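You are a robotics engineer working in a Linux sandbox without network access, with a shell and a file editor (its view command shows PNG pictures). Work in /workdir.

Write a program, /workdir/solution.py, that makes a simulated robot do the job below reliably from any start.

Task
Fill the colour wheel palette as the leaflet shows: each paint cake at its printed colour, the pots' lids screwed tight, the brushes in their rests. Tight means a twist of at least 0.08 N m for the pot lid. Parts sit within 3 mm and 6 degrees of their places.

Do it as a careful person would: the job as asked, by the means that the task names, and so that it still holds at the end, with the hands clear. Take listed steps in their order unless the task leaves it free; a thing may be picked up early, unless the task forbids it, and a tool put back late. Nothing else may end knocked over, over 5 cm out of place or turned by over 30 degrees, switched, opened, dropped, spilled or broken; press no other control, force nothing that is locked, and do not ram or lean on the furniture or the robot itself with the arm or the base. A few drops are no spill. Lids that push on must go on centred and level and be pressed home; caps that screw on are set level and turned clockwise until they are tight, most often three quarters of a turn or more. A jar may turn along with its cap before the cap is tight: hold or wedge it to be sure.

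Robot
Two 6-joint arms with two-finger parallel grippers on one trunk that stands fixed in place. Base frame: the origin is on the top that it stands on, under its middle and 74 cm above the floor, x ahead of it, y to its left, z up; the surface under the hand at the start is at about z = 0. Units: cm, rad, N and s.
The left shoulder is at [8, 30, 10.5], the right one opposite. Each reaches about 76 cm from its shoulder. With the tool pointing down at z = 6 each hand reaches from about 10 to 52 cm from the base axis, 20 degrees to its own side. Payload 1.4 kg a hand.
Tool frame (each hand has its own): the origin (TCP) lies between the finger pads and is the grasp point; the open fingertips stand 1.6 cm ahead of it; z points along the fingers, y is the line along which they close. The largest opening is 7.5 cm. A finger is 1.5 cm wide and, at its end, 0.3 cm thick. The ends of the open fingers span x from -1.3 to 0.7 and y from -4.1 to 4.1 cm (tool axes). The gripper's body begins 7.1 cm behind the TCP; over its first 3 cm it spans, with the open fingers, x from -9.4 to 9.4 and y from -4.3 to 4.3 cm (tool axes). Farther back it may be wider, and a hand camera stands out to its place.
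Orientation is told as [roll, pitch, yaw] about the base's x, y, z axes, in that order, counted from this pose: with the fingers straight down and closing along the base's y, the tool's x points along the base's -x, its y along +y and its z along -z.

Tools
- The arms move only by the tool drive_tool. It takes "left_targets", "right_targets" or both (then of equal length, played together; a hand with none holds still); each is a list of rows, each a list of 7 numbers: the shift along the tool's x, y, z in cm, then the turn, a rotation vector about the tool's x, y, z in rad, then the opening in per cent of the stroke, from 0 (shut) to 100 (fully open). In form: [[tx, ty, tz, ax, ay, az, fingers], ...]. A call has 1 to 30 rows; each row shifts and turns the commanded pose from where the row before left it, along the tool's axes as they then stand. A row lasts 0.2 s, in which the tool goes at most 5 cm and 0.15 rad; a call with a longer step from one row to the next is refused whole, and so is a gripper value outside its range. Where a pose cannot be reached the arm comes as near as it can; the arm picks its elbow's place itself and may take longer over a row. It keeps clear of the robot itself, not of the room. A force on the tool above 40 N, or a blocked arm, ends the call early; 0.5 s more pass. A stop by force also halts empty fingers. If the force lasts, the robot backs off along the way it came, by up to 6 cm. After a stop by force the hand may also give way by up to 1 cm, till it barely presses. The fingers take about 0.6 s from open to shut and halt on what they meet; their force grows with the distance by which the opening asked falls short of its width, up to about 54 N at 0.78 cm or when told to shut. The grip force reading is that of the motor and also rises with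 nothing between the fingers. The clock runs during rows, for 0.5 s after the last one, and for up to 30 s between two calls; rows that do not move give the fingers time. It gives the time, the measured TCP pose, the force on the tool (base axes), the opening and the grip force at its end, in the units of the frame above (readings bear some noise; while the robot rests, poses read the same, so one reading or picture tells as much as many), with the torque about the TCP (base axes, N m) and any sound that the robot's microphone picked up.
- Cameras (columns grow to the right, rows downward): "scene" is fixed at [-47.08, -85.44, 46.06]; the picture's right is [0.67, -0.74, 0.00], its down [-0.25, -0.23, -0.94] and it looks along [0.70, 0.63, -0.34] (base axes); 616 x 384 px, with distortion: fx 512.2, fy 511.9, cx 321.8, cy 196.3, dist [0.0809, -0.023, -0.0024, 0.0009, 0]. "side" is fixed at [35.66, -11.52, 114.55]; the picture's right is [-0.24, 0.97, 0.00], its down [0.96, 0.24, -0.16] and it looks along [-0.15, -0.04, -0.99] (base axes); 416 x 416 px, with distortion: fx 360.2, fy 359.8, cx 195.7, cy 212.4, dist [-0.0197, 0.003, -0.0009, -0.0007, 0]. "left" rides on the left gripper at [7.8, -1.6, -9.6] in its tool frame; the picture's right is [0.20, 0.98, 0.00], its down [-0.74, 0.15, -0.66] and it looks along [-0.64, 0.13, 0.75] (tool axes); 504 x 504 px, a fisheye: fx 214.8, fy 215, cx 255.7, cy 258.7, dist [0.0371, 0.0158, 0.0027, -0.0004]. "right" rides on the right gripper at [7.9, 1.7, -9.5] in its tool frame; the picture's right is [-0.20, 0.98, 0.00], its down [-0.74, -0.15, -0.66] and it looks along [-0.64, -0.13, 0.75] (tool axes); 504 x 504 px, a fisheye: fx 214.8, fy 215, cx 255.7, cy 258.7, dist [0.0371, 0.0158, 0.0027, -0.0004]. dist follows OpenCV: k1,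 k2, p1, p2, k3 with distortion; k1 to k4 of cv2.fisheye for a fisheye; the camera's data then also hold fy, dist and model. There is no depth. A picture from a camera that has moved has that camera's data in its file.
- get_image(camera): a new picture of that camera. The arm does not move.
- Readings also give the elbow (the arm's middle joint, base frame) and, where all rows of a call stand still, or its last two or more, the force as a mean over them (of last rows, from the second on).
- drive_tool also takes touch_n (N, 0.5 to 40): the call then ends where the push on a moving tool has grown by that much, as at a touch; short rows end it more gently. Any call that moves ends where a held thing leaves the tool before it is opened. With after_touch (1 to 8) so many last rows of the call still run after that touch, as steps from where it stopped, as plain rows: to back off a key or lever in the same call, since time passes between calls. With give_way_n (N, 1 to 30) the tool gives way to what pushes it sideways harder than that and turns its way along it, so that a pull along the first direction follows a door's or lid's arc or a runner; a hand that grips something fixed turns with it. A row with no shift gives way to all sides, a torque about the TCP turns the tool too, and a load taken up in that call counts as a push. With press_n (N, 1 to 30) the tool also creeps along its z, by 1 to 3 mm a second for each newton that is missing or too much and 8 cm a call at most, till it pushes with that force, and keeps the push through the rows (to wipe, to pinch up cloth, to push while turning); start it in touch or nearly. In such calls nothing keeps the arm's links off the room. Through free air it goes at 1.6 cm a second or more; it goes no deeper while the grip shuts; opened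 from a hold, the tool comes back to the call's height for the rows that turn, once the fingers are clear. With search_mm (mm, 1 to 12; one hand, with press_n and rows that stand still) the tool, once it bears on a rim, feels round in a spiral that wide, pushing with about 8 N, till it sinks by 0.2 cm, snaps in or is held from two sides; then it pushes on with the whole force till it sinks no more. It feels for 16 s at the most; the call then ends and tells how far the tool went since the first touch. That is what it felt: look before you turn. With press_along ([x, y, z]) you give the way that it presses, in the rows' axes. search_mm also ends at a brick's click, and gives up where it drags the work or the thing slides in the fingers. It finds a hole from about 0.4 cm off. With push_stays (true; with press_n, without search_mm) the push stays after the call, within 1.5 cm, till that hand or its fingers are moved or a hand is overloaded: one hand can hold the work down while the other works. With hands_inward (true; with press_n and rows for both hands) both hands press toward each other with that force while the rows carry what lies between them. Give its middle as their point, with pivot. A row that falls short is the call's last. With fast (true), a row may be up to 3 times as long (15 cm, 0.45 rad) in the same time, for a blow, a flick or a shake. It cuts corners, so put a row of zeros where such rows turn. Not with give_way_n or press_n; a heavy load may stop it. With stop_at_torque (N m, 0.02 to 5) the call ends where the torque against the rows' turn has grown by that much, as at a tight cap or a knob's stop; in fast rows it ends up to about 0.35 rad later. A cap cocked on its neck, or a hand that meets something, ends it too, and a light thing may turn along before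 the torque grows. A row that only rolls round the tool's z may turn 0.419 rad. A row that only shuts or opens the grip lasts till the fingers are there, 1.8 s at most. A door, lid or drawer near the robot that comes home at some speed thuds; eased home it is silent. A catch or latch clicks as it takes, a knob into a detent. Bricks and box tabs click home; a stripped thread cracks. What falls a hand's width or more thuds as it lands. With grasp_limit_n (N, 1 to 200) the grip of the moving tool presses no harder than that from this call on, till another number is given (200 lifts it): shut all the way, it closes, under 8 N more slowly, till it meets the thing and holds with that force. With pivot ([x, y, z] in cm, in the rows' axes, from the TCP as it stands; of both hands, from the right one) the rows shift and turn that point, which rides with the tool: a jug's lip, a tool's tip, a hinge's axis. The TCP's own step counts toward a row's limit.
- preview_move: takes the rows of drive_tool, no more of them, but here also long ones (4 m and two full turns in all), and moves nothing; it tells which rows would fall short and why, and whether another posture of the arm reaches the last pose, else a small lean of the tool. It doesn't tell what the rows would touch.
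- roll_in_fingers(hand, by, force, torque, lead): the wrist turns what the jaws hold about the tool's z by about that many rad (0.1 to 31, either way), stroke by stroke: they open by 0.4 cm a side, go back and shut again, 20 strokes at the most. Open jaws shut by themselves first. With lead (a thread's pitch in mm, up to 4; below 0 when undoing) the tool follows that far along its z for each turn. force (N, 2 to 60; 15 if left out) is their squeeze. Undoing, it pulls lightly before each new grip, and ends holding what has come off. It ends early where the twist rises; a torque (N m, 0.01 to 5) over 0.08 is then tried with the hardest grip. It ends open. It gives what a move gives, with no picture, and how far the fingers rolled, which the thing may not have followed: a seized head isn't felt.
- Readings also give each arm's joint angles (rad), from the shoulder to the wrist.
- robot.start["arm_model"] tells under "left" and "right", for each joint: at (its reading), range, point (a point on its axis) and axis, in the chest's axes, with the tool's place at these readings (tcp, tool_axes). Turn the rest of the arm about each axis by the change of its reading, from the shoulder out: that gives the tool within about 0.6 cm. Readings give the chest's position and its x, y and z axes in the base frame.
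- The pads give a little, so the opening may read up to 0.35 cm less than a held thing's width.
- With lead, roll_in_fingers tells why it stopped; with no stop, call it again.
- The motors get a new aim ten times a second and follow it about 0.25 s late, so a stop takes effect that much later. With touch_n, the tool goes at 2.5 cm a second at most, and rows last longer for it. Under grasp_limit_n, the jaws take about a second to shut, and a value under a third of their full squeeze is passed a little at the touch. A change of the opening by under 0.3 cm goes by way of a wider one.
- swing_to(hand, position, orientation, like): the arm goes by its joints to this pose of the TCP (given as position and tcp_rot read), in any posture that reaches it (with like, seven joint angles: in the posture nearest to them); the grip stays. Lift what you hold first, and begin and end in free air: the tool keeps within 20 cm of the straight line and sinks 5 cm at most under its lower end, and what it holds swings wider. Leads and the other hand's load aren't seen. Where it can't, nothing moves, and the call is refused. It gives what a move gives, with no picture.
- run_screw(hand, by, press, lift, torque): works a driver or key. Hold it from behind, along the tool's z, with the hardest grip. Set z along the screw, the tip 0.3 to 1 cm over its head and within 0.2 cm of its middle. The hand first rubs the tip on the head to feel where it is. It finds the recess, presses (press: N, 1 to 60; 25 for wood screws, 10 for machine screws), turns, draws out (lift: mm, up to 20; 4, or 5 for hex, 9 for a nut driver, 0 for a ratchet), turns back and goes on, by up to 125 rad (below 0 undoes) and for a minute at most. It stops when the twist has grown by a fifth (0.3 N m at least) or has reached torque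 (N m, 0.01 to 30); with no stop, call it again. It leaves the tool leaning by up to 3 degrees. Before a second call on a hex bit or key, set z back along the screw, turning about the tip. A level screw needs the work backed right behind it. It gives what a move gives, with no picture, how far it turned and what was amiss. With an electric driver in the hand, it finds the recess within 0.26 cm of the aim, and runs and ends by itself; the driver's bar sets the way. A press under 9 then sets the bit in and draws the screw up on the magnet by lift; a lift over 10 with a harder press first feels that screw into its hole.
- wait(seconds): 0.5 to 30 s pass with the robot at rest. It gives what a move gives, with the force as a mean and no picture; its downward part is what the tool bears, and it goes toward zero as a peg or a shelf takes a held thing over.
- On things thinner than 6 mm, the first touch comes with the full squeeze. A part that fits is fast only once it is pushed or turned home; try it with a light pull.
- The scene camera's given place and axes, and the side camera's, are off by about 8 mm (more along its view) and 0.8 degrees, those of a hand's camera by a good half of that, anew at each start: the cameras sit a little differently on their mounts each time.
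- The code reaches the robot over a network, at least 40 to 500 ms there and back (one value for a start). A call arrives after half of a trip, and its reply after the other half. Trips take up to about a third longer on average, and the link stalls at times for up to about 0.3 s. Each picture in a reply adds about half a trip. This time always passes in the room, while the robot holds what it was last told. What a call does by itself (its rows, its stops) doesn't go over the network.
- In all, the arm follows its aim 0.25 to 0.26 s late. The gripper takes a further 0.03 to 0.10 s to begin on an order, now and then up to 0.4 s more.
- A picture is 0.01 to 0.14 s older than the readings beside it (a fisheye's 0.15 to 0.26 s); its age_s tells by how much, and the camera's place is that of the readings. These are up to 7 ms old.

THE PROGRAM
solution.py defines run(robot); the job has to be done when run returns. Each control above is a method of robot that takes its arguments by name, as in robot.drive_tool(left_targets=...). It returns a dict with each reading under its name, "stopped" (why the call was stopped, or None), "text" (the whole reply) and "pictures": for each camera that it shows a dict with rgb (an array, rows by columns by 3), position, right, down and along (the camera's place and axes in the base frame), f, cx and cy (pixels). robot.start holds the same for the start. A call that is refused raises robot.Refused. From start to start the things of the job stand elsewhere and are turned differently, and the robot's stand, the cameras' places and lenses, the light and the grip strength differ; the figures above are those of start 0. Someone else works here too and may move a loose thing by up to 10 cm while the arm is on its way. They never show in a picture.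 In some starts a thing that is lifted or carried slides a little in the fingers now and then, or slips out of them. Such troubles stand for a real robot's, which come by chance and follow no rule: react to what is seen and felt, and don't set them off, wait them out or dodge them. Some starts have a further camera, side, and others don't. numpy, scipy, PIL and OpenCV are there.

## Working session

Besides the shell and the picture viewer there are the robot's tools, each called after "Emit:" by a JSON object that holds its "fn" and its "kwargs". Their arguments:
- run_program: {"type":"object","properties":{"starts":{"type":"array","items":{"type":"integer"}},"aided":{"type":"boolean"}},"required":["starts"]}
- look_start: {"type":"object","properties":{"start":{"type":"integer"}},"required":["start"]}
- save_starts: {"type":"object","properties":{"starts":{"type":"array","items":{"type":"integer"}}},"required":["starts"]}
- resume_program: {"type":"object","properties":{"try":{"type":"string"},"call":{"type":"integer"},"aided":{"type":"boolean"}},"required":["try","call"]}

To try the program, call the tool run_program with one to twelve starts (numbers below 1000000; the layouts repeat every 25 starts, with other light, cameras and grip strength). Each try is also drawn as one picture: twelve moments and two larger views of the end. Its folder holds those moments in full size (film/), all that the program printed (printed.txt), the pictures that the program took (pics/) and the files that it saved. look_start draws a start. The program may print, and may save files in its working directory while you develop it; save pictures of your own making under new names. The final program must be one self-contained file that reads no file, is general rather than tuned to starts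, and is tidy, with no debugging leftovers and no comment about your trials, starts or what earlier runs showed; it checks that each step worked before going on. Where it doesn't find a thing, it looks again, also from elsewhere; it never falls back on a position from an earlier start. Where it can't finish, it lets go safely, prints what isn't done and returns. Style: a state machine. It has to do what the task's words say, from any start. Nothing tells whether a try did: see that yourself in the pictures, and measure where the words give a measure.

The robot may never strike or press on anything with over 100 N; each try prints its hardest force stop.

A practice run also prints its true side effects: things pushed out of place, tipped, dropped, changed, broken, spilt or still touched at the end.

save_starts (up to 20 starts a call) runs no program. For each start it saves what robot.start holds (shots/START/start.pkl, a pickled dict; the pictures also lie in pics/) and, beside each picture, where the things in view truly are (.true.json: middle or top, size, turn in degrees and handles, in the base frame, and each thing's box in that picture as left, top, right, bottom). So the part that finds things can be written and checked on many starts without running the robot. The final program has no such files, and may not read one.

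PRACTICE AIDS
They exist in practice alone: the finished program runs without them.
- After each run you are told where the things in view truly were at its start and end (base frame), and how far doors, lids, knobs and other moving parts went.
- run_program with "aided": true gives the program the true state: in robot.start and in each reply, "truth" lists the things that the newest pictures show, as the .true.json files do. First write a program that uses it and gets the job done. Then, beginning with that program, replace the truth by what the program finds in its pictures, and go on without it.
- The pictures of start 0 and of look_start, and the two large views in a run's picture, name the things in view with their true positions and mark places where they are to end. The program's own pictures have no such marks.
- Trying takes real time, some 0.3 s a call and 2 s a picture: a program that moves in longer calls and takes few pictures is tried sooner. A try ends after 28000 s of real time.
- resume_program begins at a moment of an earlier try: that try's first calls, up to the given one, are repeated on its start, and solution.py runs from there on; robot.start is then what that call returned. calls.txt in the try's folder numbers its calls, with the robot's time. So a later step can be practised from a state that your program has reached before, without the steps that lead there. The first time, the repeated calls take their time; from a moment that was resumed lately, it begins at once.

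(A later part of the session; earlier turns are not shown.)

Emit:
{"fn": "run_program", "kwargs": {"starts": [200,201,202,203,204,205,206,207,208,209,210,211]}}

```text
start 200: the program ran to its end; ended at 1015 s after 660 calls; force stops 0; side effects: none; picture: runs/025_start200/film.png
truly, at the start (base frame, cm): colour wheel palette middle [31.7, -18.6, 1.3], turned -88.0 degrees; yellow paint cake middle [44.3, 13.0, 0.9], turned 129.0 degrees; orange paint cake middle [29.4, 6.1, 0.9], turned -100.0 degrees; red paint cake middle [13.3, -38.4, 0.9], turned -7.0 degrees; pink paint cake middle [24.4, 23.9, 0.9], turned 141.0 degrees; purple paint cake middle [15.5, 21.6, 0.9], turned -1.0 degrees; blue paint cake middle [14.9, 11.1, 0.9], turned 111.0 degrees; teal paint cake middle [22.0, -45.0, 0.9], turned 97.0 degrees; green paint cake middle [13.3, -49.4, 0.9], turned 43.0 degrees; white paint cake middle [37.2, 2.8, 0.9], turned -62.0 degrees; black paint cake middle [37.4, 10.0, 0.9], turned 84.0 degrees; brown paint cake middle [23.0, 15.2, 0.9], turned -107.0 degrees; grey paint cake middle [10.5, -4.7, 0.9], turned -102.0 degrees; mixing dish middle [47.2, 4.7, 1.0], turned -122.0 degrees; water pot middle [31.4, -44.6, 2.5], turned -94.0 degrees; water pot middle [34.0, -51.2, 2.5], turned -87.0 degrees
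truly, at the end (base frame, cm): colour wheel palette middle [31.7, -18.6, 1.3], turned -88.0 degrees; yellow paint cake middle [40.9, -13.3, 2.1], turned 91.0 degrees; orange paint cake middle [38.9, -18.4, 2.1], turned -151.0 degrees; red paint cake middle [33.9, -20.7, 2.1], turned 12.0 degrees; pink paint cake middle [28.8, -18.7, 2.1], turned 50.0 degrees; purple paint cake middle [26.5, -13.8, 2.1], turned 43.0 degrees; blue paint cake middle [28.5, -8.7, 2.1], turned 42.0 degrees; teal paint cake middle [33.4, -6.3, 2.1], turned 154.0 degrees; green paint cake middle [38.7, -8.3, 2.1], turned 121.0 degrees; white paint cake middle [42.2, -4.4, 2.1], turned -129.0 degrees; black paint cake middle [42.7, -22.0, 2.1], turned 99.0 degrees; brown paint cake middle [25.2, -22.5, 2.1], turned 174.0 degrees; grey paint cake middle [24.6, -5.0, 2.1], turned -41.0 degrees; mixing dish middle [33.7, -13.5, 2.2], turned -152.0 degrees; water pot middle [34.2, -30.3, 3.7], turned -88.0 degrees; water pot middle [42.0, -30.1, 3.7], turned 92.0 degrees
pot: it slipped out of the fingers
the palette is filled

start 201: the program ran to its end; ended at 972 s after 659 calls; force stops 0; side effects: none; picture: runs/025_start201/film.png
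truly, at the start (base frame, cm): colour wheel palette middle [36.3, -18.8, 1.3], turned -89.0 degrees; yellow paint cake middle [34.5, 11.2, 0.9], turned -86.0 degrees; orange paint cake middle [19.2, 5.3, 0.9], turned 122.0 degrees; red paint cake middle [21.3, -46.8, 0.9], turned -77.0 degrees; pink paint cake middle [24.3, 21.6, 0.9], turned -64.0 degrees; purple paint cake middle [11.1, 11.4, 0.9], turned 12.0 degrees; blue paint cake middle [27.9, 2.5, 0.9], turned -66.0 degrees; teal paint cake middle [28.0, -52.4, 0.9], turned 78.0 degrees; green paint cake middle [15.1, -52.2, 0.9], turned -94.0 degrees; white paint cake middle [42.2, 8.9, 0.9], turned -101.0 degrees; black paint cake middle [45.1, 16.4, 0.9], turned -72.0 degrees; brown paint cake middle [23.3, 13.9, 0.9], turned -90.0 degrees; grey paint cake middle [12.3, -9.3, 0.9], turned 69.0 degrees; mixing dish middle [57.1, 15.8, 1.0], turned 159.0 degrees; water pot middle [28.1, -44.4, 2.5], turned -77.0 degrees; water pot middle [12.7, -44.3, 2.5], turned -87.0 degrees
truly, at the end (base frame, cm): colour wheel palette middle [36.3, -18.8, 1.3], turned -89.0 degrees; yellow paint cake middle [45.6, -13.7, 2.1], turned -126.0 degrees; orange paint cake middle [43.7, -18.8, 2.1], turned 63.0 degrees; red paint cake middle [38.5, -21.0, 2.1], turned -2.0 degrees; pink paint cake middle [33.4, -19.0, 2.1], turned -116.0 degrees; purple paint cake middle [31.3, -13.8, 2.1], turned -65.0 degrees; blue paint cake middle [33.3, -8.8, 2.1], turned -94.0 degrees; teal paint cake middle [38.3, -6.6, 2.1], turned 122.0 degrees; green paint cake middle [43.5, -8.6, 2.1], turned -32.0 degrees; white paint cake middle [47.2, -4.9, 2.1], turned -122.0 degrees; black paint cake middle [47.4, -22.4, 2.1], turned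 -110.0 degrees; brown paint cake middle [29.7, -22.7, 2.1], turned -150.0 degrees; grey paint cake middle [29.5, -5.2, 2.1], turned 27.0 degrees; mixing dish middle [38.4, -13.8, 2.2], turned 123.0 degrees; water pot middle [46.5, -30.4, 3.7], turned 91.0 degrees; water pot middle [38.6, -30.6, 3.7], turned -89.0 degrees
the palette is filled

start 202: the program ran to its end; ended at 1788 s after 979 calls; force stops 0; side effects: none; picture: runs/025_start202/film.png
truly, at the start (base frame, cm): colour wheel palette middle [34.4, -18.4, 1.3], turned -43.0 degrees; yellow paint cake middle [19.6, 10.8, 0.9], turned -26.0 degrees; orange paint cake middle [15.9, -4.0, 0.9], turned -48.0 degrees; red paint cake middle [43.6, -42.9, 0.9], turned 143.0 degrees; pink paint cake middle [2.5, 16.5, 0.9], turned -139.0 degrees; purple paint cake middle [-10.8, 1.7, 0.9], turned 10.0 degrees; blue paint cake middle [6.9, -7.0, 0.9], turned 42.0 degrees; teal paint cake middle [39.0, -48.5, 0.9], turned -141.0 degrees; green paint cake middle [49.8, -59.4, 0.9], turned -120.0 degrees; white paint cake middle [19.8, 1.5, 0.9], turned -49.0 degrees; black paint cake middle [10.1, 14.5, 0.9], turned 28.0 degrees; brown paint cake middle [8.8, 2.9, 0.9], turned -63.0 degrees; grey paint cake middle [10.4, -12.6, 0.9], turned 164.0 degrees; mixing dish middle [-2.7, -14.8, 1.0], turned 177.0 degrees; water pot middle [50.7, -37.1, 2.5], turned -10.0 degrees; water pot middle [53.1, -47.9, 2.5], turned -59.0 degrees
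truly, at the end (base frame, cm): colour wheel palette middle [34.4, -18.4, 1.3], turned -43.0 degrees; yellow paint cake middle [37.1, -8.1, 2.1], turned -95.0 degrees; orange paint cake middle [39.4, -13.1, 2.1], turned -116.0 degrees; red paint cake middle [37.4, -18.3, 2.1], turned -159.0 degrees; pink paint cake middle [32.5, -20.5, 2.1], turned 152.0 degrees; purple paint cake middle [27.4, -18.7, 2.1], turned -52.0 degrees; blue paint cake middle [25.0, -13.7, 2.1], turned 97.0 degrees; teal paint cake middle [26.9, -8.5, 2.1], turned -63.0 degrees; green paint cake middle [31.9, -6.3, 2.1], turned -72.0 degrees; white paint cake middle [31.7, -0.9, 2.1], turned -108.0 degrees; black paint cake middle [44.6, -12.9, 2.1], turned -26.0 degrees; brown paint cake middle [32.7, -25.8, 2.1], turned -86.0 degrees; grey paint cake middle [19.7, -13.9, 2.1], turned -171.0 degrees; mixing dish middle [32.1, -13.4, 2.2], turned 75.0 degrees; water pot middle [49.9, -19.0, 3.7], turned 46.0 degrees; water pot middle [44.5, -24.8, 3.7], turned 46.0 degrees
purple: the right arm fell short: stopped in row 11 (right hand): the held thing left the tool; the commanded pose is now the measured one
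sponge: the fingers did not get hold of it
sponge: the fingers did not get hold of it
sponge: the fingers did not get hold of it
sponge: the fingers did not get hold of it
sponge: it is no longer where it was seen
sponge: it is nowhere to be found
sponge: it is nowhere to be found
sponge: it is nowhere to be found
not done: sponge

start 203: the program ran to its end; ended at 1014 s after 616 calls; force stops 0; side effects: none; picture: runs/025_start203/film.png
truly, at the start (base frame, cm): colour wheel palette middle [34.0, -23.0, 1.3], turned -90.0 degrees; yellow paint cake middle [47.5, 7.7, 0.9], turned -55.0 degrees; orange paint cake middle [27.7, 0.3, 0.9], turned 29.0 degrees; red paint cake middle [12.3, -40.7, 0.9], turned -58.0 degrees; pink paint cake middle [16.0, 18.3, 0.9], turned -9.0 degrees; purple paint cake middle [10.0, 1.0, 0.9], turned 67.0 degrees; blue paint cake middle [19.8, -0.5, 0.9], turned -150.0 degrees; teal paint cake middle [16.2, -48.9, 0.9], turned -60.0 degrees; green paint cake middle [19.3, -57.5, 0.9], turned 149.0 degrees; white paint cake middle [35.4, 1.5, 0.9], turned 175.0 degrees; black paint cake middle [32.9, 12.7, 0.9], turned -116.0 degrees; brown paint cake middle [25.3, 10.8, 0.9], turned -107.0 degrees; grey paint cake middle [7.6, -7.5, 0.9], turned 23.0 degrees; mixing dish middle [42.7, -1.2, 1.0], turned 94.0 degrees; water pot middle [31.3, -49.8, 2.5], turned 46.0 degrees; water pot middle [40.7, -55.9, 2.5], turned -77.0 degrees
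truly, at the end (base frame, cm): colour wheel palette middle [34.0, -23.0, 1.3], turned -90.0 degrees; yellow paint cake middle [43.4, -18.1, 2.1], turned -89.0 degrees; orange paint cake middle [41.2, -23.1, 2.1], turned -15.0 degrees; red paint cake middle [36.1, -25.2, 2.1], turned -37.0 degrees; pink paint cake middle [31.1, -23.1, 2.1], turned -92.0 degrees; purple paint cake middle [29.0, -17.9, 2.1], turned 139.0 degrees; blue paint cake middle [31.1, -12.9, 2.1], turned 162.0 degrees; teal paint cake middle [36.1, -10.8, 2.1], turned 21.0 degrees; green paint cake middle [41.2, -12.9, 2.1], turned -169.0 degrees; white paint cake middle [45.0, -9.3, 2.1], turned 109.0 degrees; black paint cake middle [45.0, -26.9, 2.1], turned -167.0 degrees; brown paint cake middle [27.3, -26.8, 2.1], turned -169.0 degrees; grey paint cake middle [27.4, -9.2, 2.1], turned 75.0 degrees; mixing dish middle [36.1, -18.0, 2.2], turned 65.0 degrees; water pot middle [44.0, -34.8, 3.7], turned 178.0 degrees; water pot middle [36.2, -34.8, 3.7], turned -1.0 degrees
pink: it is no longer where it was seen
pink: the right arm fell short: out of reach
the palette is filled

start 204: the program ran to its end; ended at 1028 s after 680 calls; force stops 0; side effects: none; picture: runs/025_start204/film.png
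truly, at the start (base frame, cm): colour wheel palette middle [34.0, -18.0, 1.3], turned -90.0 degrees; yellow paint cake middle [37.8, 12.3, 0.9], turned -67.0 degrees; orange paint cake middle [28.0, 2.6, 0.9], turned 165.0 degrees; red paint cake middle [21.2, -42.8, 0.9], turned 100.0 degrees; pink paint cake middle [26.0, 28.2, 0.9], turned -146.0 degrees; purple paint cake middle [23.2, 21.5, 0.9], turned -72.0 degrees; blue paint cake middle [23.2, 9.6, 0.9], turned -100.0 degrees; teal paint cake middle [25.1, -51.9, 0.9], turned 64.0 degrees; green paint cake middle [25.8, -62.8, 0.9], turned 157.0 degrees; white paint cake middle [39.2, 4.4, 0.9], turned -9.0 degrees; black paint cake middle [48.0, 22.9, 0.9], turned 43.0 degrees; brown paint cake middle [30.7, 13.1, 0.9], turned 69.0 degrees; grey paint cake middle [10.8, 3.0, 0.9], turned -165.0 degrees; mixing dish middle [14.0, 18.7, 1.0], turned 146.0 degrees; water pot middle [29.7, -42.8, 2.5], turned -93.0 degrees; water pot middle [35.3, -51.1, 2.5], turned -97.0 degrees
truly, at the end (base frame, cm): colour wheel palette middle [35.0, -19.7, 1.3], turned -92.0 degrees; yellow paint cake middle [44.5, -15.0, 2.1], turned -98.0 degrees; orange paint cake middle [42.3, -20.0, 2.1], turned 115.0 degrees; red paint cake middle [37.1, -22.0, 2.1], turned -160.0 degrees; pink paint cake middle [32.1, -19.7, 2.1], turned 127.0 degrees; purple paint cake middle [30.1, -14.5, 2.1], turned -153.0 degrees; blue paint cake middle [32.4, -9.6, 2.1], turned -163.0 degrees; teal paint cake middle [37.6, -7.6, 2.1], turned 114.0 degrees; green paint cake middle [42.6, -9.9, 2.1], turned -163.0 degrees; white paint cake middle [46.4, -6.3, 2.1], turned -32.0 degrees; black paint cake middle [45.9, -23.9, 2.1],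 turned 3.0 degrees; brown paint cake middle [28.3, -23.3, 2.1], turned 18.0 degrees; grey paint cake middle [28.8, -5.7, 2.1], turned 96.0 degrees; mixing dish middle [37.4, -14.8, 2.2], turned -29.0 degrees; water pot middle [44.6, -31.8, 3.7], turned -2.0 degrees; water pot middle [36.8, -31.6, 3.7], turned -92.0 degrees
pot: it is no longer where it was seen
the palette is filled

start 205: the program ran to its end; ended at 1030 s after 651 calls; force stops 0; side effects: none; picture: runs/025_start205/film.png
truly, at the start (base frame, cm): colour wheel palette middle [35.3, -11.1, 1.3], turned -91.0 degrees; yellow paint cake middle [37.6, 22.4, 0.9], turned 87.0 degrees; orange paint cake middle [28.1, 15.9, 0.9], turned -103.0 degrees; red paint cake middle [14.2, -22.6, 0.9], turned -74.0 degrees; pink paint cake middle [42.3, 40.0, 0.9], turned 112.0 degrees; purple paint cake middle [13.1, 21.8, 0.9], turned -130.0 degrees; blue paint cake middle [14.1, 12.5, 0.9], turned -71.0 degrees; teal paint cake middle [21.8, -43.9, 0.9], turned 86.0 degrees; green paint cake middle [11.7, -48.7, 0.9], turned 68.0 degrees; white paint cake middle [37.6, 10.5, 0.9], turned -56.0 degrees; black paint cake middle [43.2, 30.7, 0.9], turned -99.0 degrees; brown paint cake middle [20.2, 25.0, 0.9], turned -72.0 degrees; grey paint cake middle [15.5, 3.0, 0.9], turned -108.0 degrees; mixing dish middle [48.7, 16.8, 1.0], turned -96.0 degrees; water pot middle [29.9, -33.4, 2.5], turned -52.0 degrees; water pot middle [29.2, -46.5, 2.5], turned 115.0 degrees
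truly, at the end (base frame, cm): colour wheel palette middle [35.3, -11.1, 1.3], turned -91.0 degrees; yellow paint cake middle [44.8, -6.3, 2.1], turned 42.0 degrees; orange paint cake middle [42.6, -11.4, 2.1], turned -116.0 degrees; red paint cake middle [37.4, -13.4, 2.1], turned -114.0 degrees; pink paint cake middle [32.3, -11.2, 2.1], turned 53.0 degrees; purple paint cake middle [30.3, -6.0, 2.1], turned 79.0 degrees; blue paint cake middle [32.5, -1.0, 2.1], turned -129.0 degrees; teal paint cake middle [37.7, 1.1, 2.1], turned 148.0 degrees; green paint cake middle [42.7, -1.2, 2.1], turned 67.0 degrees; white paint cake middle [46.4, 2.4, 2.1], turned -85.0 degrees; black paint cake middle [46.3, -15.1, 2.1], turned -147.0 degrees; brown paint cake middle [28.6, -14.8, 2.1], turned -35.0 degrees; grey paint cake middle [28.9, 2.8, 2.1], turned -47.0 degrees; mixing dish middle [37.6, -6.2, 2.2], turned -123.0 degrees; water pot middle [37.3, -23.0, 3.7], turned -2.0 degrees; water pot middle [45.1, -23.1, 3.7], turned -91.0 degrees
the palette is filled

start 206: the program ran to its end; ended at 961 s after 596 calls; force stops 0; side effects: none; picture: runs/025_start206/film.png
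truly, at the start (base frame, cm): colour wheel palette middle [31.7, -24.6, 1.3], turned -91.0 degrees; yellow paint cake middle [45.0, 0.6, 0.9], turned -94.0 degrees; orange paint cake middle [26.5, -1.5, 0.9], turned 53.0 degrees; red paint cake middle [23.7, -49.1, 0.9], turned -155.0 degrees; pink paint cake middle [29.0, 12.1, 0.9], turned -93.0 degrees; purple paint cake middle [22.6, 13.8, 0.9], turned 141.0 degrees; blue paint cake middle [23.0, 5.6, 0.9], turned -81.0 degrees; teal paint cake middle [7.9, -54.1, 0.9], turned -172.0 degrees; green paint cake middle [15.5, -55.4, 0.9], turned -33.0 degrees; white paint cake middle [36.5, -1.6, 0.9], turned 150.0 degrees; black paint cake middle [49.2, 7.3, 0.9], turned -175.0 degrees; brown paint cake middle [37.6, 9.4, 0.9], turned -61.0 degrees; grey paint cake middle [4.8, -13.8, 0.9], turned -58.0 degrees; mixing dish middle [35.6, 17.5, 1.0], turned 4.0 degrees; water pot middle [31.1, -46.0, 2.5], turned -70.0 degrees; water pot middle [27.3, -56.4, 2.5], turned 146.0 degrees
truly, at the end (base frame, cm): colour wheel palette middle [31.7, -24.6, 1.3], turned -91.0 degrees; yellow paint cake middle [41.1, -19.7, 2.1], turned -135.0 degrees; orange paint cake middle [39.0, -24.7, 2.1], turned 13.0 degrees; red paint cake middle [33.8, -26.8, 2.1], turned -82.0 degrees; pink paint cake middle [28.7, -24.6, 2.1], turned -154.0 degrees; purple paint cake middle [26.7, -19.5, 2.1], turned 88.0 degrees; blue paint cake middle [28.9, -14.5, 2.1], turned -120.0 degrees; teal paint cake middle [34.1, -12.5, 2.1], turned -82.0 degrees; green paint cake middle [39.1, -14.6, 2.1], turned 16.0 degrees; white paint cake middle [42.9, -10.9, 2.1], turned 82.0 degrees; black paint cake middle [42.6, -28.6, 2.1],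 turned 142.0 degrees; brown paint cake middle [25.1, -28.2, 2.1], turned -56.0 degrees; grey paint cake middle [25.3, -10.7, 2.1], turned -99.0 degrees; mixing dish middle [34.0, -19.6, 2.2], turned -32.0 degrees; water pot middle [33.7, -36.4, 3.7], turned -1.0 degrees; water pot middle [41.5, -36.5, 3.7], turned -91.0 degrees
the palette is filled

start 207: the program ran to its end; ended at 1026 s after 650 calls; force stops 0; side effects: none; picture: runs/025_start207/film.png
truly, at the start (base frame, cm): colour wheel palette middle [34.0, -18.0, 1.3], turned -90.0 degrees; yellow paint cake middle [39.9, 9.5, 0.9], turned 146.0 degrees; orange paint cake middle [31.1, 3.6, 0.9], turned -58.0 degrees; red paint cake middle [18.5, -42.0, 0.9], turned -99.0 degrees; pink paint cake middle [27.9, 22.1, 0.9], turned -93.0 degrees; purple paint cake middle [5.7, 11.7, 0.9], turned -169.0 degrees; blue paint cake middle [9.1, 4.9, 0.9], turned -67.0 degrees; teal paint cake middle [7.7, -47.4, 0.9], turned 37.0 degrees; green paint cake middle [22.4, -48.6, 0.9], turned 0.0 degrees; white paint cake middle [40.0, 3.2, 0.9], turned -104.0 degrees; black paint cake middle [43.1, 21.6, 0.9], turned -71.0 degrees; brown paint cake middle [18.4, 7.0, 0.9], turned -96.0 degrees; grey paint cake middle [28.6, 10.6, 0.9], turned 144.0 degrees; mixing dish middle [52.2, 11.1, 1.0], turned 47.0 degrees; water pot middle [29.3, -43.2, 2.5], turned 6.0 degrees; water pot middle [36.1, -50.2, 2.5], turned -95.0 degrees
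truly, at the end (base frame, cm): colour wheel palette middle [34.0, -18.0, 1.3], turned -90.0 degrees; yellow paint cake middle [43.4, -13.1, 2.1], turned 93.0 degrees; orange paint cake middle [41.2, -18.1, 2.1], turned -80.0 degrees; red paint cake middle [36.3, -20.2, 2.1], turned 10.0 degrees; pink paint cake middle [31.1, -18.1, 2.1], turned -146.0 degrees; purple paint cake middle [28.9, -13.0, 2.1], turned -172.0 degrees; blue paint cake middle [31.1, -7.8, 2.1], turned -132.0 degrees; teal paint cake middle [36.2, -5.7, 2.1], turned 154.0 degrees; green paint cake middle [41.3, -7.9, 2.1], turned 23.0 degrees; white paint cake middle [45.0, -4.1, 2.1], turned -161.0 degrees; black paint cake middle [44.9, -21.8, 2.1], turned -102.0 degrees; brown paint cake middle [27.4, -21.8, 2.1], turned -162.0 degrees; grey paint cake middle [27.4, -4.2, 2.1], turned 173.0 degrees; mixing dish middle [36.1, -13.0, 2.2], turned 6.0 degrees; water pot middle [44.0, -29.8, 3.7], turned 89.0 degrees; water pot middle [36.2, -29.8, 3.7], turned -90.0 degrees
the palette is filled

start 208: the program ran to its end; ended at 1239 s after 761 calls; force stops 0; side effects: none; picture: runs/025_start208/film.png
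truly, at the start (base frame, cm): colour wheel palette middle [35.2, -23.6, 1.3], turned -90.0 degrees; yellow paint cake middle [46.3, 2.0, 0.9], turned -67.0 degrees; orange paint cake middle [24.2, -2.2, 0.9], turned -103.0 degrees; red paint cake middle [15.7, -45.3, 0.9], turned 65.0 degrees; pink paint cake middle [35.8, 7.1, 0.9], turned -64.0 degrees; purple paint cake middle [12.3, 8.3, 0.9], turned 60.0 degrees; blue paint cake middle [26.2, 14.7, 0.9], turned 12.0 degrees; teal paint cake middle [18.6, -51.4, 0.9], turned 2.0 degrees; green paint cake middle [11.3, -68.8, 0.9], turned 109.0 degrees; white paint cake middle [38.1, -0.1, 0.9], turned -67.0 degrees; black paint cake middle [30.9, 21.8, 0.9], turned 147.0 degrees; brown paint cake middle [18.5, 6.8, 0.9], turned -83.0 degrees; grey paint cake middle [4.8, -9.9, 0.9], turned -121.0 degrees; mixing dish middle [44.8, 10.0, 1.0], turned 127.0 degrees; water pot middle [28.0, -50.2, 2.5], turned -114.0 degrees; water pot middle [28.3, -59.6, 2.5], turned 98.0 degrees
truly, at the end (base frame, cm): colour wheel palette middle [35.2, -23.6, 1.3], turned -90.0 degrees; yellow paint cake middle [44.6, -18.6, 2.1], turned -107.0 degrees; orange paint cake middle [42.5, -23.7, 2.1], turned -129.0 degrees; red paint cake middle [37.3, -25.8, 2.1], turned -172.0 degrees; pink paint cake middle [32.2, -23.7, 2.1], turned -93.0 degrees; purple paint cake middle [30.2, -18.7, 2.1], turned -17.0 degrees; blue paint cake middle [32.2, -13.5, 2.1], turned -175.0 degrees; teal paint cake middle [37.3, -11.4, 2.1], turned 62.0 degrees; green paint cake middle [42.4, -13.5, 2.1], turned 166.0 degrees; white paint cake middle [46.1, -9.8, 2.1], turned -88.0 degrees; black paint cake middle [46.1, -27.4, 2.1],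 turned 71.0 degrees; brown paint cake middle [28.6, -27.4, 2.1], turned -144.0 degrees; grey paint cake middle [28.5, -9.8, 2.1], turned -49.0 degrees; mixing dish middle [37.4, -18.7, 2.2], turned 88.0 degrees; water pot middle [45.2, -35.4, 3.7], turned 0.0 degrees; water pot middle [37.4, -35.4, 3.7], turned 179.0 degrees
white: it is no longer where it was seen
blue: it is no longer in its place
the palette is filled

start 209: the program ran to its end; ended at 998 s after 659 calls; force stops 0; side effects: none; picture: runs/025_start209/film.png
truly, at the start (base frame, cm): colour wheel palette middle [30.5, -17.9, 1.3], turned -86.0 degrees; yellow paint cake middle [39.9, 10.4, 0.9], turned -74.0 degrees; orange paint cake middle [32.5, 5.7, 0.9], turned 170.0 degrees; red paint cake middle [24.8, -39.8, 0.9], turned -86.0 degrees; pink paint cake middle [37.8, 27.9, 0.9], turned -27.0 degrees; purple paint cake middle [23.2, 18.5, 0.9], turned -94.0 degrees; blue paint cake middle [14.3, 9.3, 0.9], turned 126.0 degrees; teal paint cake middle [15.3, -45.4, 0.9], turned -76.0 degrees; green paint cake middle [24.7, -56.5, 0.9], turned 46.0 degrees; white paint cake middle [39.0, 4.1, 0.9], turned 46.0 degrees; black paint cake middle [47.6, 8.7, 0.9], turned -27.0 degrees; brown paint cake middle [22.9, 11.5, 0.9], turned -72.0 degrees; grey paint cake middle [11.2, -0.3, 0.9], turned -72.0 degrees; mixing dish middle [59.0, 13.3, 1.0], turned 97.0 degrees; water pot middle [31.0, -42.8, 2.5], turned -171.0 degrees; water pot middle [22.8, -48.6, 2.5], turned -53.0 degrees
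truly, at the end (base frame, cm): colour wheel palette middle [30.5, -17.9, 1.3], turned -86.0 degrees; yellow paint cake middle [39.5, -12.2, 2.1], turned -98.0 degrees; orange paint cake middle [37.7, -17.4, 2.1], turned 166.0 degrees; red paint cake middle [32.8, -19.9, 2.1], turned 5.0 degrees; pink paint cake middle [27.6, -18.2, 2.1], turned -85.0 degrees; purple paint cake middle [25.1, -13.3, 2.1], turned -131.0 degrees; blue paint cake middle [26.8, -8.1, 2.1], turned 55.0 degrees; teal paint cake middle [31.7, -5.6, 2.1], turned 34.0 degrees; green paint cake middle [36.9, -7.3, 2.1], turned 77.0 degrees; white paint cake middle [40.4, -3.4, 2.1], turned -46.0 degrees; black paint cake middle [41.7, -20.9, 2.1], turned -58.0 degrees; brown paint cake middle [24.1, -22.1, 2.1], turned -150.0 degrees; grey paint cake middle [22.9, -4.6, 2.1], turned -68.0 degrees; mixing dish middle [32.3, -12.8, 2.2], turned 62.0 degrees; water pot middle [33.5, -29.5, 3.7], turned -177.0 degrees; water pot middle [41.3, -28.9, 3.7], turned 93.0 degrees
the palette is filled

start 210: the program ran to its end; ended at 1103 s after 685 calls; force stops 0; side effects: none; picture: runs/025_start210/film.png
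truly, at the start (base frame, cm): colour wheel palette middle [34.0, -8.0, 1.3], turned -90.0 degrees; yellow paint cake middle [36.7, 20.2, 0.9], turned -151.0 degrees; orange paint cake middle [29.9, 14.0, 0.9], turned -99.0 degrees; red paint cake middle [10.2, -17.6, 0.9], turned -79.0 degrees; pink paint cake middle [30.8, 27.8, 0.9], turned 43.0 degrees; purple paint cake middle [21.1, 28.1, 0.9], turned 163.0 degrees; blue paint cake middle [11.3, 13.3, 0.9], turned -57.0 degrees; teal paint cake middle [16.3, -30.8, 0.9], turned 170.0 degrees; green paint cake middle [21.2, -36.7, 0.9], turned 76.0 degrees; white paint cake middle [38.3, 12.3, 0.9], turned -1.0 degrees; black paint cake middle [40.4, 34.0, 0.9], turned 11.0 degrees; brown paint cake middle [29.2, 20.4, 0.9], turned -119.0 degrees; grey paint cake middle [19.1, 12.6, 0.9], turned 41.0 degrees; mixing dish middle [45.0, 18.3, 1.0], turned -100.0 degrees; water pot middle [30.4, -28.9, 2.5], turned 66.0 degrees; water pot middle [30.1, -39.7, 2.5], turned -100.0 degrees
truly, at the end (base frame, cm): colour wheel palette middle [34.0, -8.0, 1.3], turned -90.0 degrees; yellow paint cake middle [43.4, -3.0, 2.1], turned 169.0 degrees; orange paint cake middle [41.2, -8.1, 2.1], turned -105.0 degrees; red paint cake middle [36.2, -10.1, 2.1], turned 14.0 degrees; pink paint cake middle [31.1, -8.1, 2.1], turned 1.0 degrees; purple paint cake middle [29.0, -2.9, 2.1], turned 93.0 degrees; blue paint cake middle [31.1, 2.1, 2.1], turned -48.0 degrees; teal paint cake middle [36.2, 4.1, 2.1], turned -44.0 degrees; green paint cake middle [41.3, 2.1, 2.1], turned -63.0 degrees; white paint cake middle [45.0, 5.8, 2.1], turned -21.0 degrees; black paint cake middle [44.9, -11.8, 2.1], turned -49.0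 degrees; brown paint cake middle [27.4, -11.8, 2.1], turned -139.0 degrees; grey paint cake middle [27.4, 5.9, 2.1], turned 72.0 degrees; mixing dish middle [36.2, -3.0, 2.2], turned -131.0 degrees; water pot middle [36.2, -19.8, 3.7], turned 89.0 degrees; water pot middle [44.0, -19.8, 3.7], turned -1.0 degrees
brush: it is no longer in its place
the palette is filled

start 211: the program ran to its end; ended at 3605 s after 1620 calls; force stops 0; side effects: none; picture: runs/025_start211/film.png
truly, at the start (base frame, cm): colour wheel palette middle [37.3, -9.8, 1.3], turned -45.0 degrees; yellow paint cake middle [20.1, 7.9, 0.9], turned -33.0 degrees; orange paint cake middle [18.6, 1.3, 0.9], turned 125.0 degrees; red paint cake middle [28.2, -28.3, 0.9], turned -64.0 degrees; pink paint cake middle [12.4, 20.7, 0.9], turned -19.0 degrees; purple paint cake middle [-0.2, 11.5, 0.9], turned 13.0 degrees; blue paint cake middle [9.5, -10.2, 0.9], turned -37.0 degrees; teal paint cake middle [55.0, -38.6, 0.9], turned -144.0 degrees; green paint cake middle [36.1, -53.1, 0.9], turned -102.0 degrees; white paint cake middle [26.1, 16.6, 0.9], turned -131.0 degrees; black paint cake middle [28.7, 30.7, 0.9], turned -133.0 degrees; brown paint cake middle [13.7, 11.9, 0.9], turned 176.0 degrees; grey paint cake middle [13.8, -15.0, 0.9], turned -39.0 degrees; mixing dish middle [-1.6, -14.5, 1.0], turned 124.0 degrees; water pot middle [49.0, -31.9, 2.5], turned -57.0 degrees; water pot middle [61.6, -34.8, 2.5], turned -23.0 degrees
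truly, at the end (base frame, cm): colour wheel palette middle [37.0, -11.0, 1.3], turned -42.0 degrees; yellow paint cake middle [39.6, -0.7, 2.1], turned -65.0 degrees; orange paint cake middle [42.1, -5.7, 2.1], turned 116.0 degrees; red paint cake middle [40.2, -10.9, 2.1], turned -18.0 degrees; pink paint cake middle [35.2, -13.3, 2.1], turned 49.0 degrees; purple paint cake middle [29.9, -11.3, 2.1], turned 34.0 degrees; blue paint cake middle [27.7, -6.3, 2.1], turned -26.0 degrees; teal paint cake middle [29.6, -1.2, 2.1], turned -81.0 degrees; green paint cake middle [34.4, 1.2, 2.1], turned -49.0 degrees; white paint cake middle [33.9, 6.4, 3.0], turned -85.0 degrees; black paint cake middle [47.3, -5.5, 2.1], turned 168.0 degrees; brown paint cake middle [35.4, -18.5, 2.1], turned 157.0 degrees; grey paint cake middle [22.3, -6.6, 2.1], turned 47.0 degrees; mixing dish middle [34.9, -6.1, 2.2], turned 88.0 degrees; water pot middle [18.7, 8.0, 2.5], turned 22.0 degrees; water pot middle [47.2, -17.3, 3.7], turned 48.0 degrees
lid: it is no longer where it was seen
lid: it is no longer where it was seen
lid: it is nowhere to be found
lid: the fingers did not get hold of it
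lid: the fingers did not get hold of it
lid: the fingers did not get hold of it
lid: the right arm fell short: stopped in row 8 (right hand): the held thing left the tool; the commanded pose is now the measured one
lid: the fingers did not get hold of it
lid: the fingers did not get hold of it
lid: it is no longer where it was seen
lid: the fingers did not get hold of it
yellow: it is no longer in its place
brush: it is no longer in its place
yellow: it is no longer where it was seen
purple: it is no longer in its place
white: it is no longer in its place
brush: it is no longer in its place
white: it is no longer where it was seen
white: it is nowhere to be found
white: it is nowhere to be found
white: it is nowhere to be found
white: it is nowhere to be found
not done: white, lid
```

```bash
cd /workdir; ls runs/025_start211 runs/025_start211/film; ls runs/025_start211/pics | wc -l; tail -3 runs/025_start211/calls.txt | cut -c1-200; python - <<'E'
from PIL import Image
im=Image.open('/workdir/runs/025_start200/film.png');print(im.size)
E
cat runs/025_start211/printed.txt | head -30; stat -c '%y %n' runs/025_start*/film.png
```

```text
runs/025_start211:
calls.txt
film
film.png
pics
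printed.txt
solution.py

runs/025_start211/film:
00_0s.png
01_89s.png
02_189s.png
03_308s.png
04_597s.png
05_917s.png
06_1264s.png
07_1731s.png
08_2365s.png
09_2775s.png
10_3247s.png
11_3605s.png
838
1618 3601.3 s drive_tool
1619 3601.6 s preview_move
1620 3605.2 s drive_tool
(1280, 1000)
lid: it is no longer where it was seen
lid: it is no longer where it was seen
lid: it is nowhere to be found
lid: the fingers did not get hold of it
lid: the fingers did not get hold of it
lid: the fingers did not get hold of it
lid: the right arm fell short: stopped in row 8 (right hand): the held thing left the tool; the commanded pose is now the measured one
lid: the fingers did not get hold of it
lid: the fingers did not get hold of it
lid: it is no longer where it was seen
lid: the fingers did not get hold of it
yellow: it is no longer in its place
brush: it is no longer in its place
yellow: it is no longer where it was seen
purple: it is no longer in its place
white: it is no longer in its place
brush: it is no longer in its place
white: it is no longer where it was seen
white: it is nowhere to be found
white: it is nowhere to be found
white: it is nowhere to be found
white: it is nowhere to be found
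not done: white, lid
1970-01-01 00:00:00.000000000 +0000 runs/025_start200/film.png
1970-01-01 00:00:00.000000000 +0000 runs/025_start201/film.png
1970-01-01 00:00:00.000000000 +0000 runs/025_start202/film.png
1970-01-01 00:00:00.000000000 +0000 runs/025_start203/film.png
1970-01-01 00:00:00.000000000 +0000 runs/025_start204/film.png
1970-01-01 00:00:00.000000000 +0000 runs/025_start205/film.png
1970-01-01 00:00:00.000000000 +0000 runs/025_start206/film.png
1970-01-01 00:00:00.000000000 +0000 runs/025_start207/film.png
1970-01-01 00:00:00.000000000 +0000 runs/025_start208/film.png
1970-01-01 00:00:00.000000000 +0000 runs/025_start209/film.png
1970-01-01 00:00:00.000000000 +0000 runs/025_start210/film.png
1970-01-01 00:00:00.000000000 +0000 runs/025_start211/film.png
```

View /workdir/runs/025_start211/film.png

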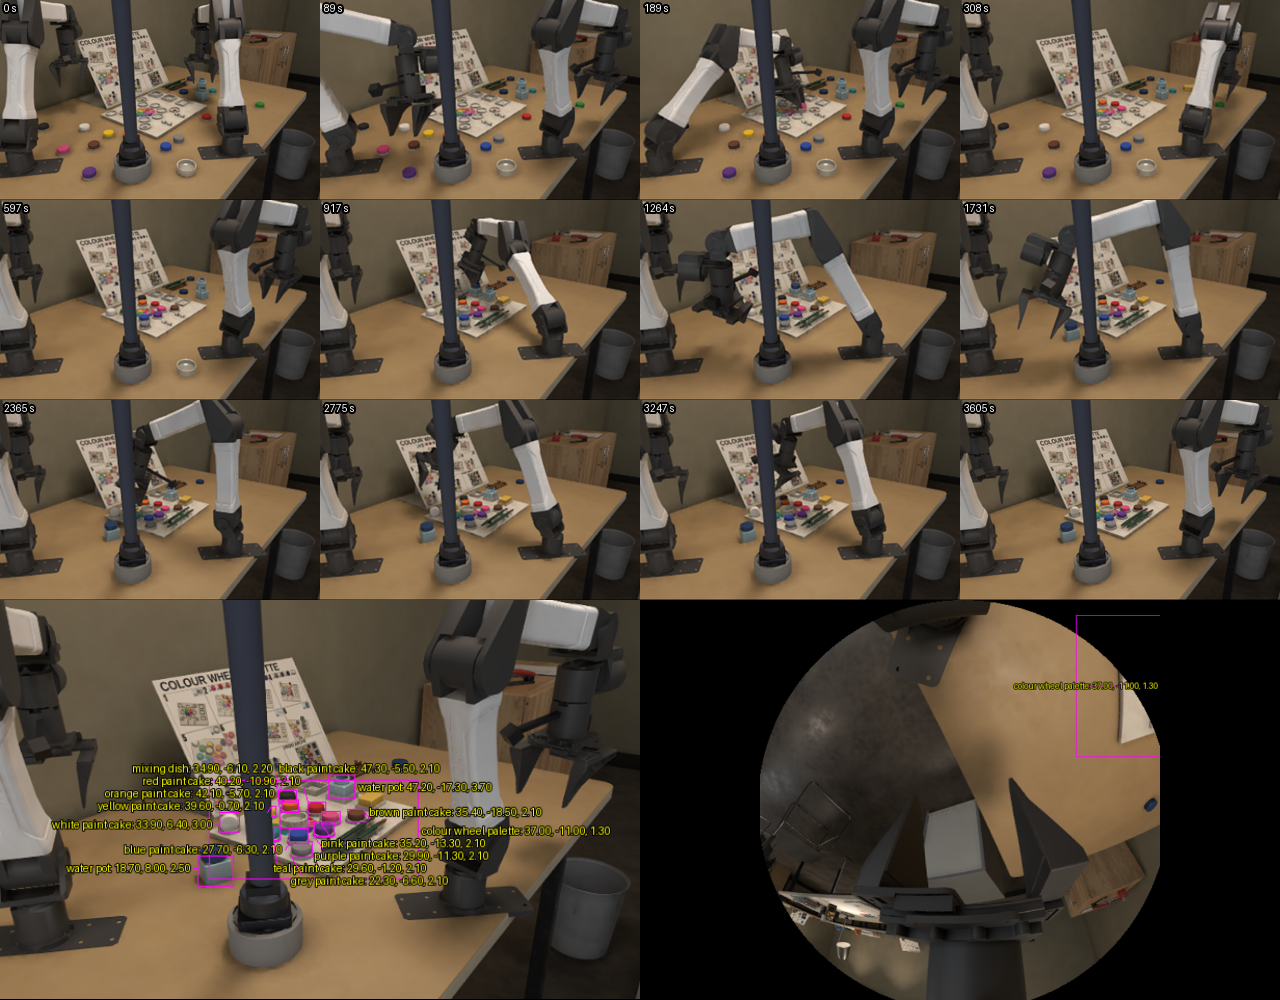

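```bash
cd /workdir; ls runs/025_start211/pics | sed -n '1,6p;300,304p'; cat runs/025_start211/pics/$(ls runs/025_start211/pics | grep json | sed -n 150p) | head -c 700; echo; python - <<'E'
import json,glob,numpy as np,re
for d,lo,hi in (('211',850,1800),('202',600,1300)):
    calls={int(l.split()[0]):(float(l.split()[1]),l.split()[3]) for l in open('/workdir/runs/025_start%s/calls.txt'%d) if l.split()[0].isdigit()}
    out=[]
    ims=[n for n in sorted(calls) if calls[n][1]=='get_image']
    fs=sorted(glob.glob('/workdir/runs/025_start%s/pics/*.json'%d),key=lambda f:int(re.findall(r'/(\d+)_',f)[-1]))
    print(d,len(ims),len(fs),fs[:5],fs[-1])
E
```

```text
000_left.json
000_left.png
000_right.json
000_right.png
000_scene.json
000_scene.png
1468_right.png
1475_right.json
1475_right.png
1478_right.json
1478_right.png
{"position": [19.59, -11.83, 15.0], "right": [0.8139, 0.5508, 0.1846], "down": [0.2685, -0.6385, 0.7212], "along": [0.5152, -0.5375, -0.6676], "f": 214.8, "cx": 255.7, "cy": 258.7, "fy": 215.0, "dist": [0.0371, 0.0158, 0.0027, -0.0004], "model": "fisheye", "age_s": 0.218}
211 415 419 ['/workdir/runs/025_start211/pics/000_left.json', '/workdir/runs/025_start211/pics/000_scene.json', '/workdir/runs/025_start211/pics/000_side.json', '/workdir/runs/025_start211/pics/000_right.json', '/workdir/runs/025_start211/pics/004_right.json'] /workdir/runs/025_start211/pics/1694_right.json
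202 224 228 ['/workdir/runs/025_start202/pics/000_left.json', '/workdir/runs/025_start202/pics/000_scene.json', '/workdir/runs/025_start202/pics/000_side.json', '/workdir/runs/025_start202/pics/000_right.json', '/workdir/runs/025_start202/pics/004_right.json'] /workdir/runs/025_start202/pics/1043_right.json
```

```bash
cd /workdir; cat src/j_scene.py src/h_finding.py; cat dev/t56.py
```

```text
# ------------------------------------------------------------------ what is known of the table

WORK_REACH = 61.0


class Scene:
    """The palette, the leaflet and the parts, where they were last seen."""

    def __init__(self):
        self.palette = self.leaflet = self.stand = None
        self.parts, self.spots, self.cleared = kit(), [], []

    def furniture(self):
        return self.surroundings() + ([] if self.palette is None else PALETTE.solids_at(self.palette))

    def surroundings(self):
        items = list(FIXTURES)
        if self.palette is not None:
            if self.leaflet is None:
                for aside in (-14.0, 14.0):
                    items += LEAFLET.solids_at(behind_palette(self.palette) @ flat(aside, 1.0))
            else:
                items += LEAFLET.solids_at(self.leaflet)
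            items.append((self.wall() @ flat(0, 10.0), 150.0, 10.0, 0.0, 0.0, 150.0))
            items += [(self.palette @ flat(side * (WORK_REACH + 25.0), 0), 20.0, 150.0, 0.0, 0.0, 30.0)
                      for side in (1, -1)]
        return items

    def wall(self):
        return behind_palette(self.palette) @ flat(0, 22.0) if self.leaflet is None else self.leaflet @ flat(0, 20.0)

    def seated(self, without=None, palette=None):
        palette = self.palette if palette is None else palette
        return [item for part in self.parts if part.seated and part is not without
                for item in part.kind.shape.solids_at(palette @ part.seat)]

    def things(self, without=None, stand=True):
        items = BRUSH_STAND.solids_at(self.stand) if stand and self.stand is not None else []
        spots = [s for s in self.spots if not (isinstance(without, Spot) and s.overlaps(without))]
        return items + self.seated(without) + [item for s in spots for item in s.solids()]

    def fall(self, hulls, without=None):
        """How far each cloud of points may sink till it meets the table or a thing on it."""
        x, y, z = np.moveaxis(hulls, -1, 0)
        ground = np.zeros(x.shape)
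        solids = Solids(PALETTE.solids_at(self.palette) + self.things(without))
        for k, (frame, half) in enumerate(zip(solids.frames, solids.half)):
            over = solids.gap_to(k, np.stack([x, y, np.full(x.shape, frame[2, 3])], -1)) < 0
            ground[over] = np.maximum(ground[over], frame[2, 3] + abs(frame[2, :3]) @ half)
        return (z - ground).min(-1)

    def observe(self, view, arms=(), settled=None):
        """Bring the list of loose parts up to date with a picture; one of them may be settled already."""
        fixed = self.furniture() + self.seated() + list(arms)
        found = [spot for spot in detect(view, Solids(fixed)) if self.within(spot.middle)]
        for old in list(self.spots):
            near = sorted(filter(old.overlaps, found), key=lambda new: norm(new.middle - old.middle))
            same = [new for new in near if new.kind is old.kind and norm(new.colour - old.colour) < 0.6]
            top = old.place[:3, 3] + old.kind.height * UP + np.r_[np.eye(3), -np.eye(3)] * (1.5, 1.5, 0)
            others = Solids(fixed + [item for s in self.spots if s is not old for item in s.solids()])
            if old.fallen or old is settled:
                found = [new for new in found if new not in near]
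            elif same:
                old.merge(same[0])
                found.remove(same[0])
            elif view.shows(top, 0.4).all() and not others.hide(view.eye, top, 0.5).any():
                old.trust -= np.interp(grain(view.eye, old.middle), (0.1, 0.17), (1.3, 0.0))
            elif near:
                old.trust -= 0.5
        self.spots = [spot for spot in self.spots if spot.trust > 0] + found
        for a, b in itertools.combinations([s.place for s in self.spots if s.kind is BRUSH and not s.fallen], 2):
            if abs(norm(a[:3, 3] - b[:3, 3]) - STAND_SPACING) < 0.8:
                self.stand = flat(*(a + b)[:2, 3] / 2, 0.0, yaw_of(a))

    def whereabouts(self):
        """Which spot each loose part most likely is."""
        parts = [part for part in self.parts if not part.seated and part.lost is None]
        costs = np.array([[spot.unlike(part.name) - 0.3 * spot.trust - 0.01 * k if spot.kind is part.kind else 9.0
                           for k, spot in enumerate(self.spots)] for part in parts])
        costs = costs.reshape(len(parts), len(self.spots))
        pairs = zip(*linear_sum_assignment(np.minimum(costs, 3.0)))
        return {parts[i]: self.spots[j] for i, j in pairs if costs[i, j] < 3.0}

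    def within(self, points):
        """Which points belong to the work place; what lies beyond it is not to be gone near."""
        return (norm(points - self.palette[:3, 3]) < WORK_REACH) & (carry(inv(self.wall()), points)[..., 1] < 0)

    def table_points(self, step=4.0):
        """Points of the table at which a part may lie."""
        points = np.stack(np.meshgrid(np.arange(-24, 86, step), np.arange(-100, 60, step), [1.0]), -1).reshape(-1, 3)
        return points[self.within(points) & (Solids(self.furniture()).gap(points) > 0.6)]


# ------------------------------------------------------------------ finding the palette and the leaflet

class Overhead:
    """A picture redrawn as from above, for things at one height."""

    STEP = 0.2

    def __init__(self, view, height, coarsest=0.3):
        steps = np.arange(-50, 50, self.STEP)
        rough = view.eye * (1, 1, 0) + np.stack(np.meshgrid(steps[::10], steps[::10], [height]), -1)[:, :, 0]
        seen = rough[self.usable(view, rough, coarsest)]
        low, high = (seen.min(0) - 3, seen.max(0) + 3) if len(seen) else (view.eye - 6, view.eye + 6)
        axes = [np.arange(low[k], high[k], self.STEP) for k in (0, 1)]
        self.points = np.stack(np.meshgrid(*axes, [height]), -1)[:, :, 0]
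        self.shown = self.usable(view, self.points, coarsest)
        self.rgb = cv2.remap(view.rgb, view.pixels(self.points).astype(np.float32), None, cv2.INTER_LINEAR)

    @staticmethod
    def usable(view, points, coarsest):
        return view.shows(points) & (grain(view.eye, points) < coarsest)

    def offsets(self, reach):
        """A square of offsets as complex numbers, to draw a pattern on."""
        steps = self.STEP * np.arange(-round(reach / self.STEP), round(reach / self.STEP) + 1)
        return steps + 1j * steps[:, None]

    @staticmethod
    def match(field, pattern):
        """The mean of a complex field times a pattern, round each point."""
        pattern = pattern / abs(pattern).sum()
        (a, b), (c, d) = [[cv2.filter2D(part.astype(np.float32), -1, piece.astype(np.float32))
                           for piece in (pattern.real, pattern.imag)] for part in (field.real, field.imag)]
        return a - d + 1j * (b + c)

    def peaks(self, score, least, apart, most):
        size = 2 * round(apart / self.STEP) + 1
        score = np.where(self.shown, score, 0).astype(np.float32)
        found = np.argwhere((score >= cv2.dilate(score, np.ones((size, size)))) & (score > least))
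        return sorted(map(tuple, found), key=lambda at: -score[at])[:most]


def grain(eye, points):
    """The cm of table that a pixel covers."""
    rays = points - eye
    far = norm(rays)
    return far / 215 / np.sqrt(np.maximum(-rays[..., 2] / far, 1e-3))


PALETTE_SLACK = [2.0, 2.0, 1.0, 0.06, 0.06, 0.08]


def is_palette(fit):
    return fit.share > 0.55 and fit.count > 60


def search_palette(view, blockers=None):
    """Find the palette anywhere in a picture, by the hues that go round its wheel; the camera may lean."""
    above = Overhead(view, BOARD_TOP)
    hue = above.rgb @ np.exp(2j * math.pi * np.arange(3) / 3) / (above.rgb.sum(-1) + 30) * above.shown
    offsets = above.offsets(4.6)
    score = above.match(hue, np.conj(offsets) / (abs(offsets) + 1e-6) * (abs(abs(offsets) - 3.85) < 0.7))
    for at in above.peaks(abs(score), 0.05, 4.0, 2):
        wheel, fits = flat(*above.points[at], -np.angle(score[at]) - 0.1), []
        for leans, depths in (({}, (0.0,)), (dict(roll=(0.08, 0.08), pitch=(0.08, 0.08)), (0.1, -0.1, 0.0, 0.2, -0.2))):
            for depth in depths:
                middle = shifted(wheel, depth * (wheel[:3, 3] - view.eye))
                starts = spread_round(middle, x=(0.9, 0.45), y=(0.9, 0.45), yaw=(0.28, 0.04), **leans)
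                fits.append(best_fit(view, PALETTE, starts @ flat(*-WHEEL, -BOARD_TOP), PALETTE_SLACK, blockers, 9.0))
                if is_palette(fits[-1]) and fits[-1].share > 0.7:
                    return fits[-1]
        if is_palette(best_of(fits)):
            return best_of(fits)
    return None


def follow_palette(view, place, blockers=None):
    """Find the palette near where it was, or else anywhere in the picture."""
    fit = fit_shape(view, PALETTE, place, PALETTE_SLACK, blockers, 6.0)
    if fit.share < 0.72:
        starts = spread_round(place, x=(2.4, 0.3), y=(2.4, 0.3), yaw=(0.06, 0.03))
        fit = best_of([fit, best_fit(view, PALETTE, starts, PALETTE_SLACK, blockers, 9.0)])
    stayed = norm(between(place, fit.place) * (1, 1, 1, 15, 15, 15)) < 0.6 and fit.share > 0.42 and fit.count > 45
    return fit if is_palette(fit) or stayed else search_palette(view, blockers)


def behind_palette(palette):
    """The middle of the palette's far edge, with y pointing away from the robot."""
    away = flat(0, 0, 0, 0.0 if palette[:2, 1] @ palette[:2, 3] > 0 else math.pi)
    return palette @ away @ flat(0, BOARD_HALF[1])


def search_leaflet(views, palette, farthest):
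    """Find the leaflet that stands behind the palette; all pictures have their say."""
    place = behind_palette(palette) @ flat(0, 5.0)
    for ranges in (dict(x=(12, 6), y=(farthest, 0.25), yaw=(0.14, 0.02)), dict(x=(24, 0.25)),
                   dict(x=(0.6, 0.2), y=(0.6, 0.2), yaw=(0.03, 0.01))):
        starts = spread_round(place, **ranges)
        steps, shown = np.concatenate([edge_steps(view, LEAFLET, starts)[:2] for view in views], -1)
        score = (steps * shown).sum(1) / (shown.sum(1) + 60)
        place = starts[score.argmax()]
    return place if score.max() > 0.55 else None
from lib import *
ims=[]
for a in sys.argv[1:]:
    r,ns=a.split(':');R=Run(r if '_' in r else '019_start'+r)
    for n in ns.split(','):
        n=min(R.byn,key=lambda k:abs(k-int(n)));v=R.at(n);im=(255*(np.clip(v.pic['rgb'][:400,:,::-1],0,255)/255)**.75).astype('u1').copy();cv2.putText(im,'%s %d %s'%(r,n,v.d['state']['name']),(5,18),0,.6,(0,255,255),2);ims.append(im)
save(ims,3)
```

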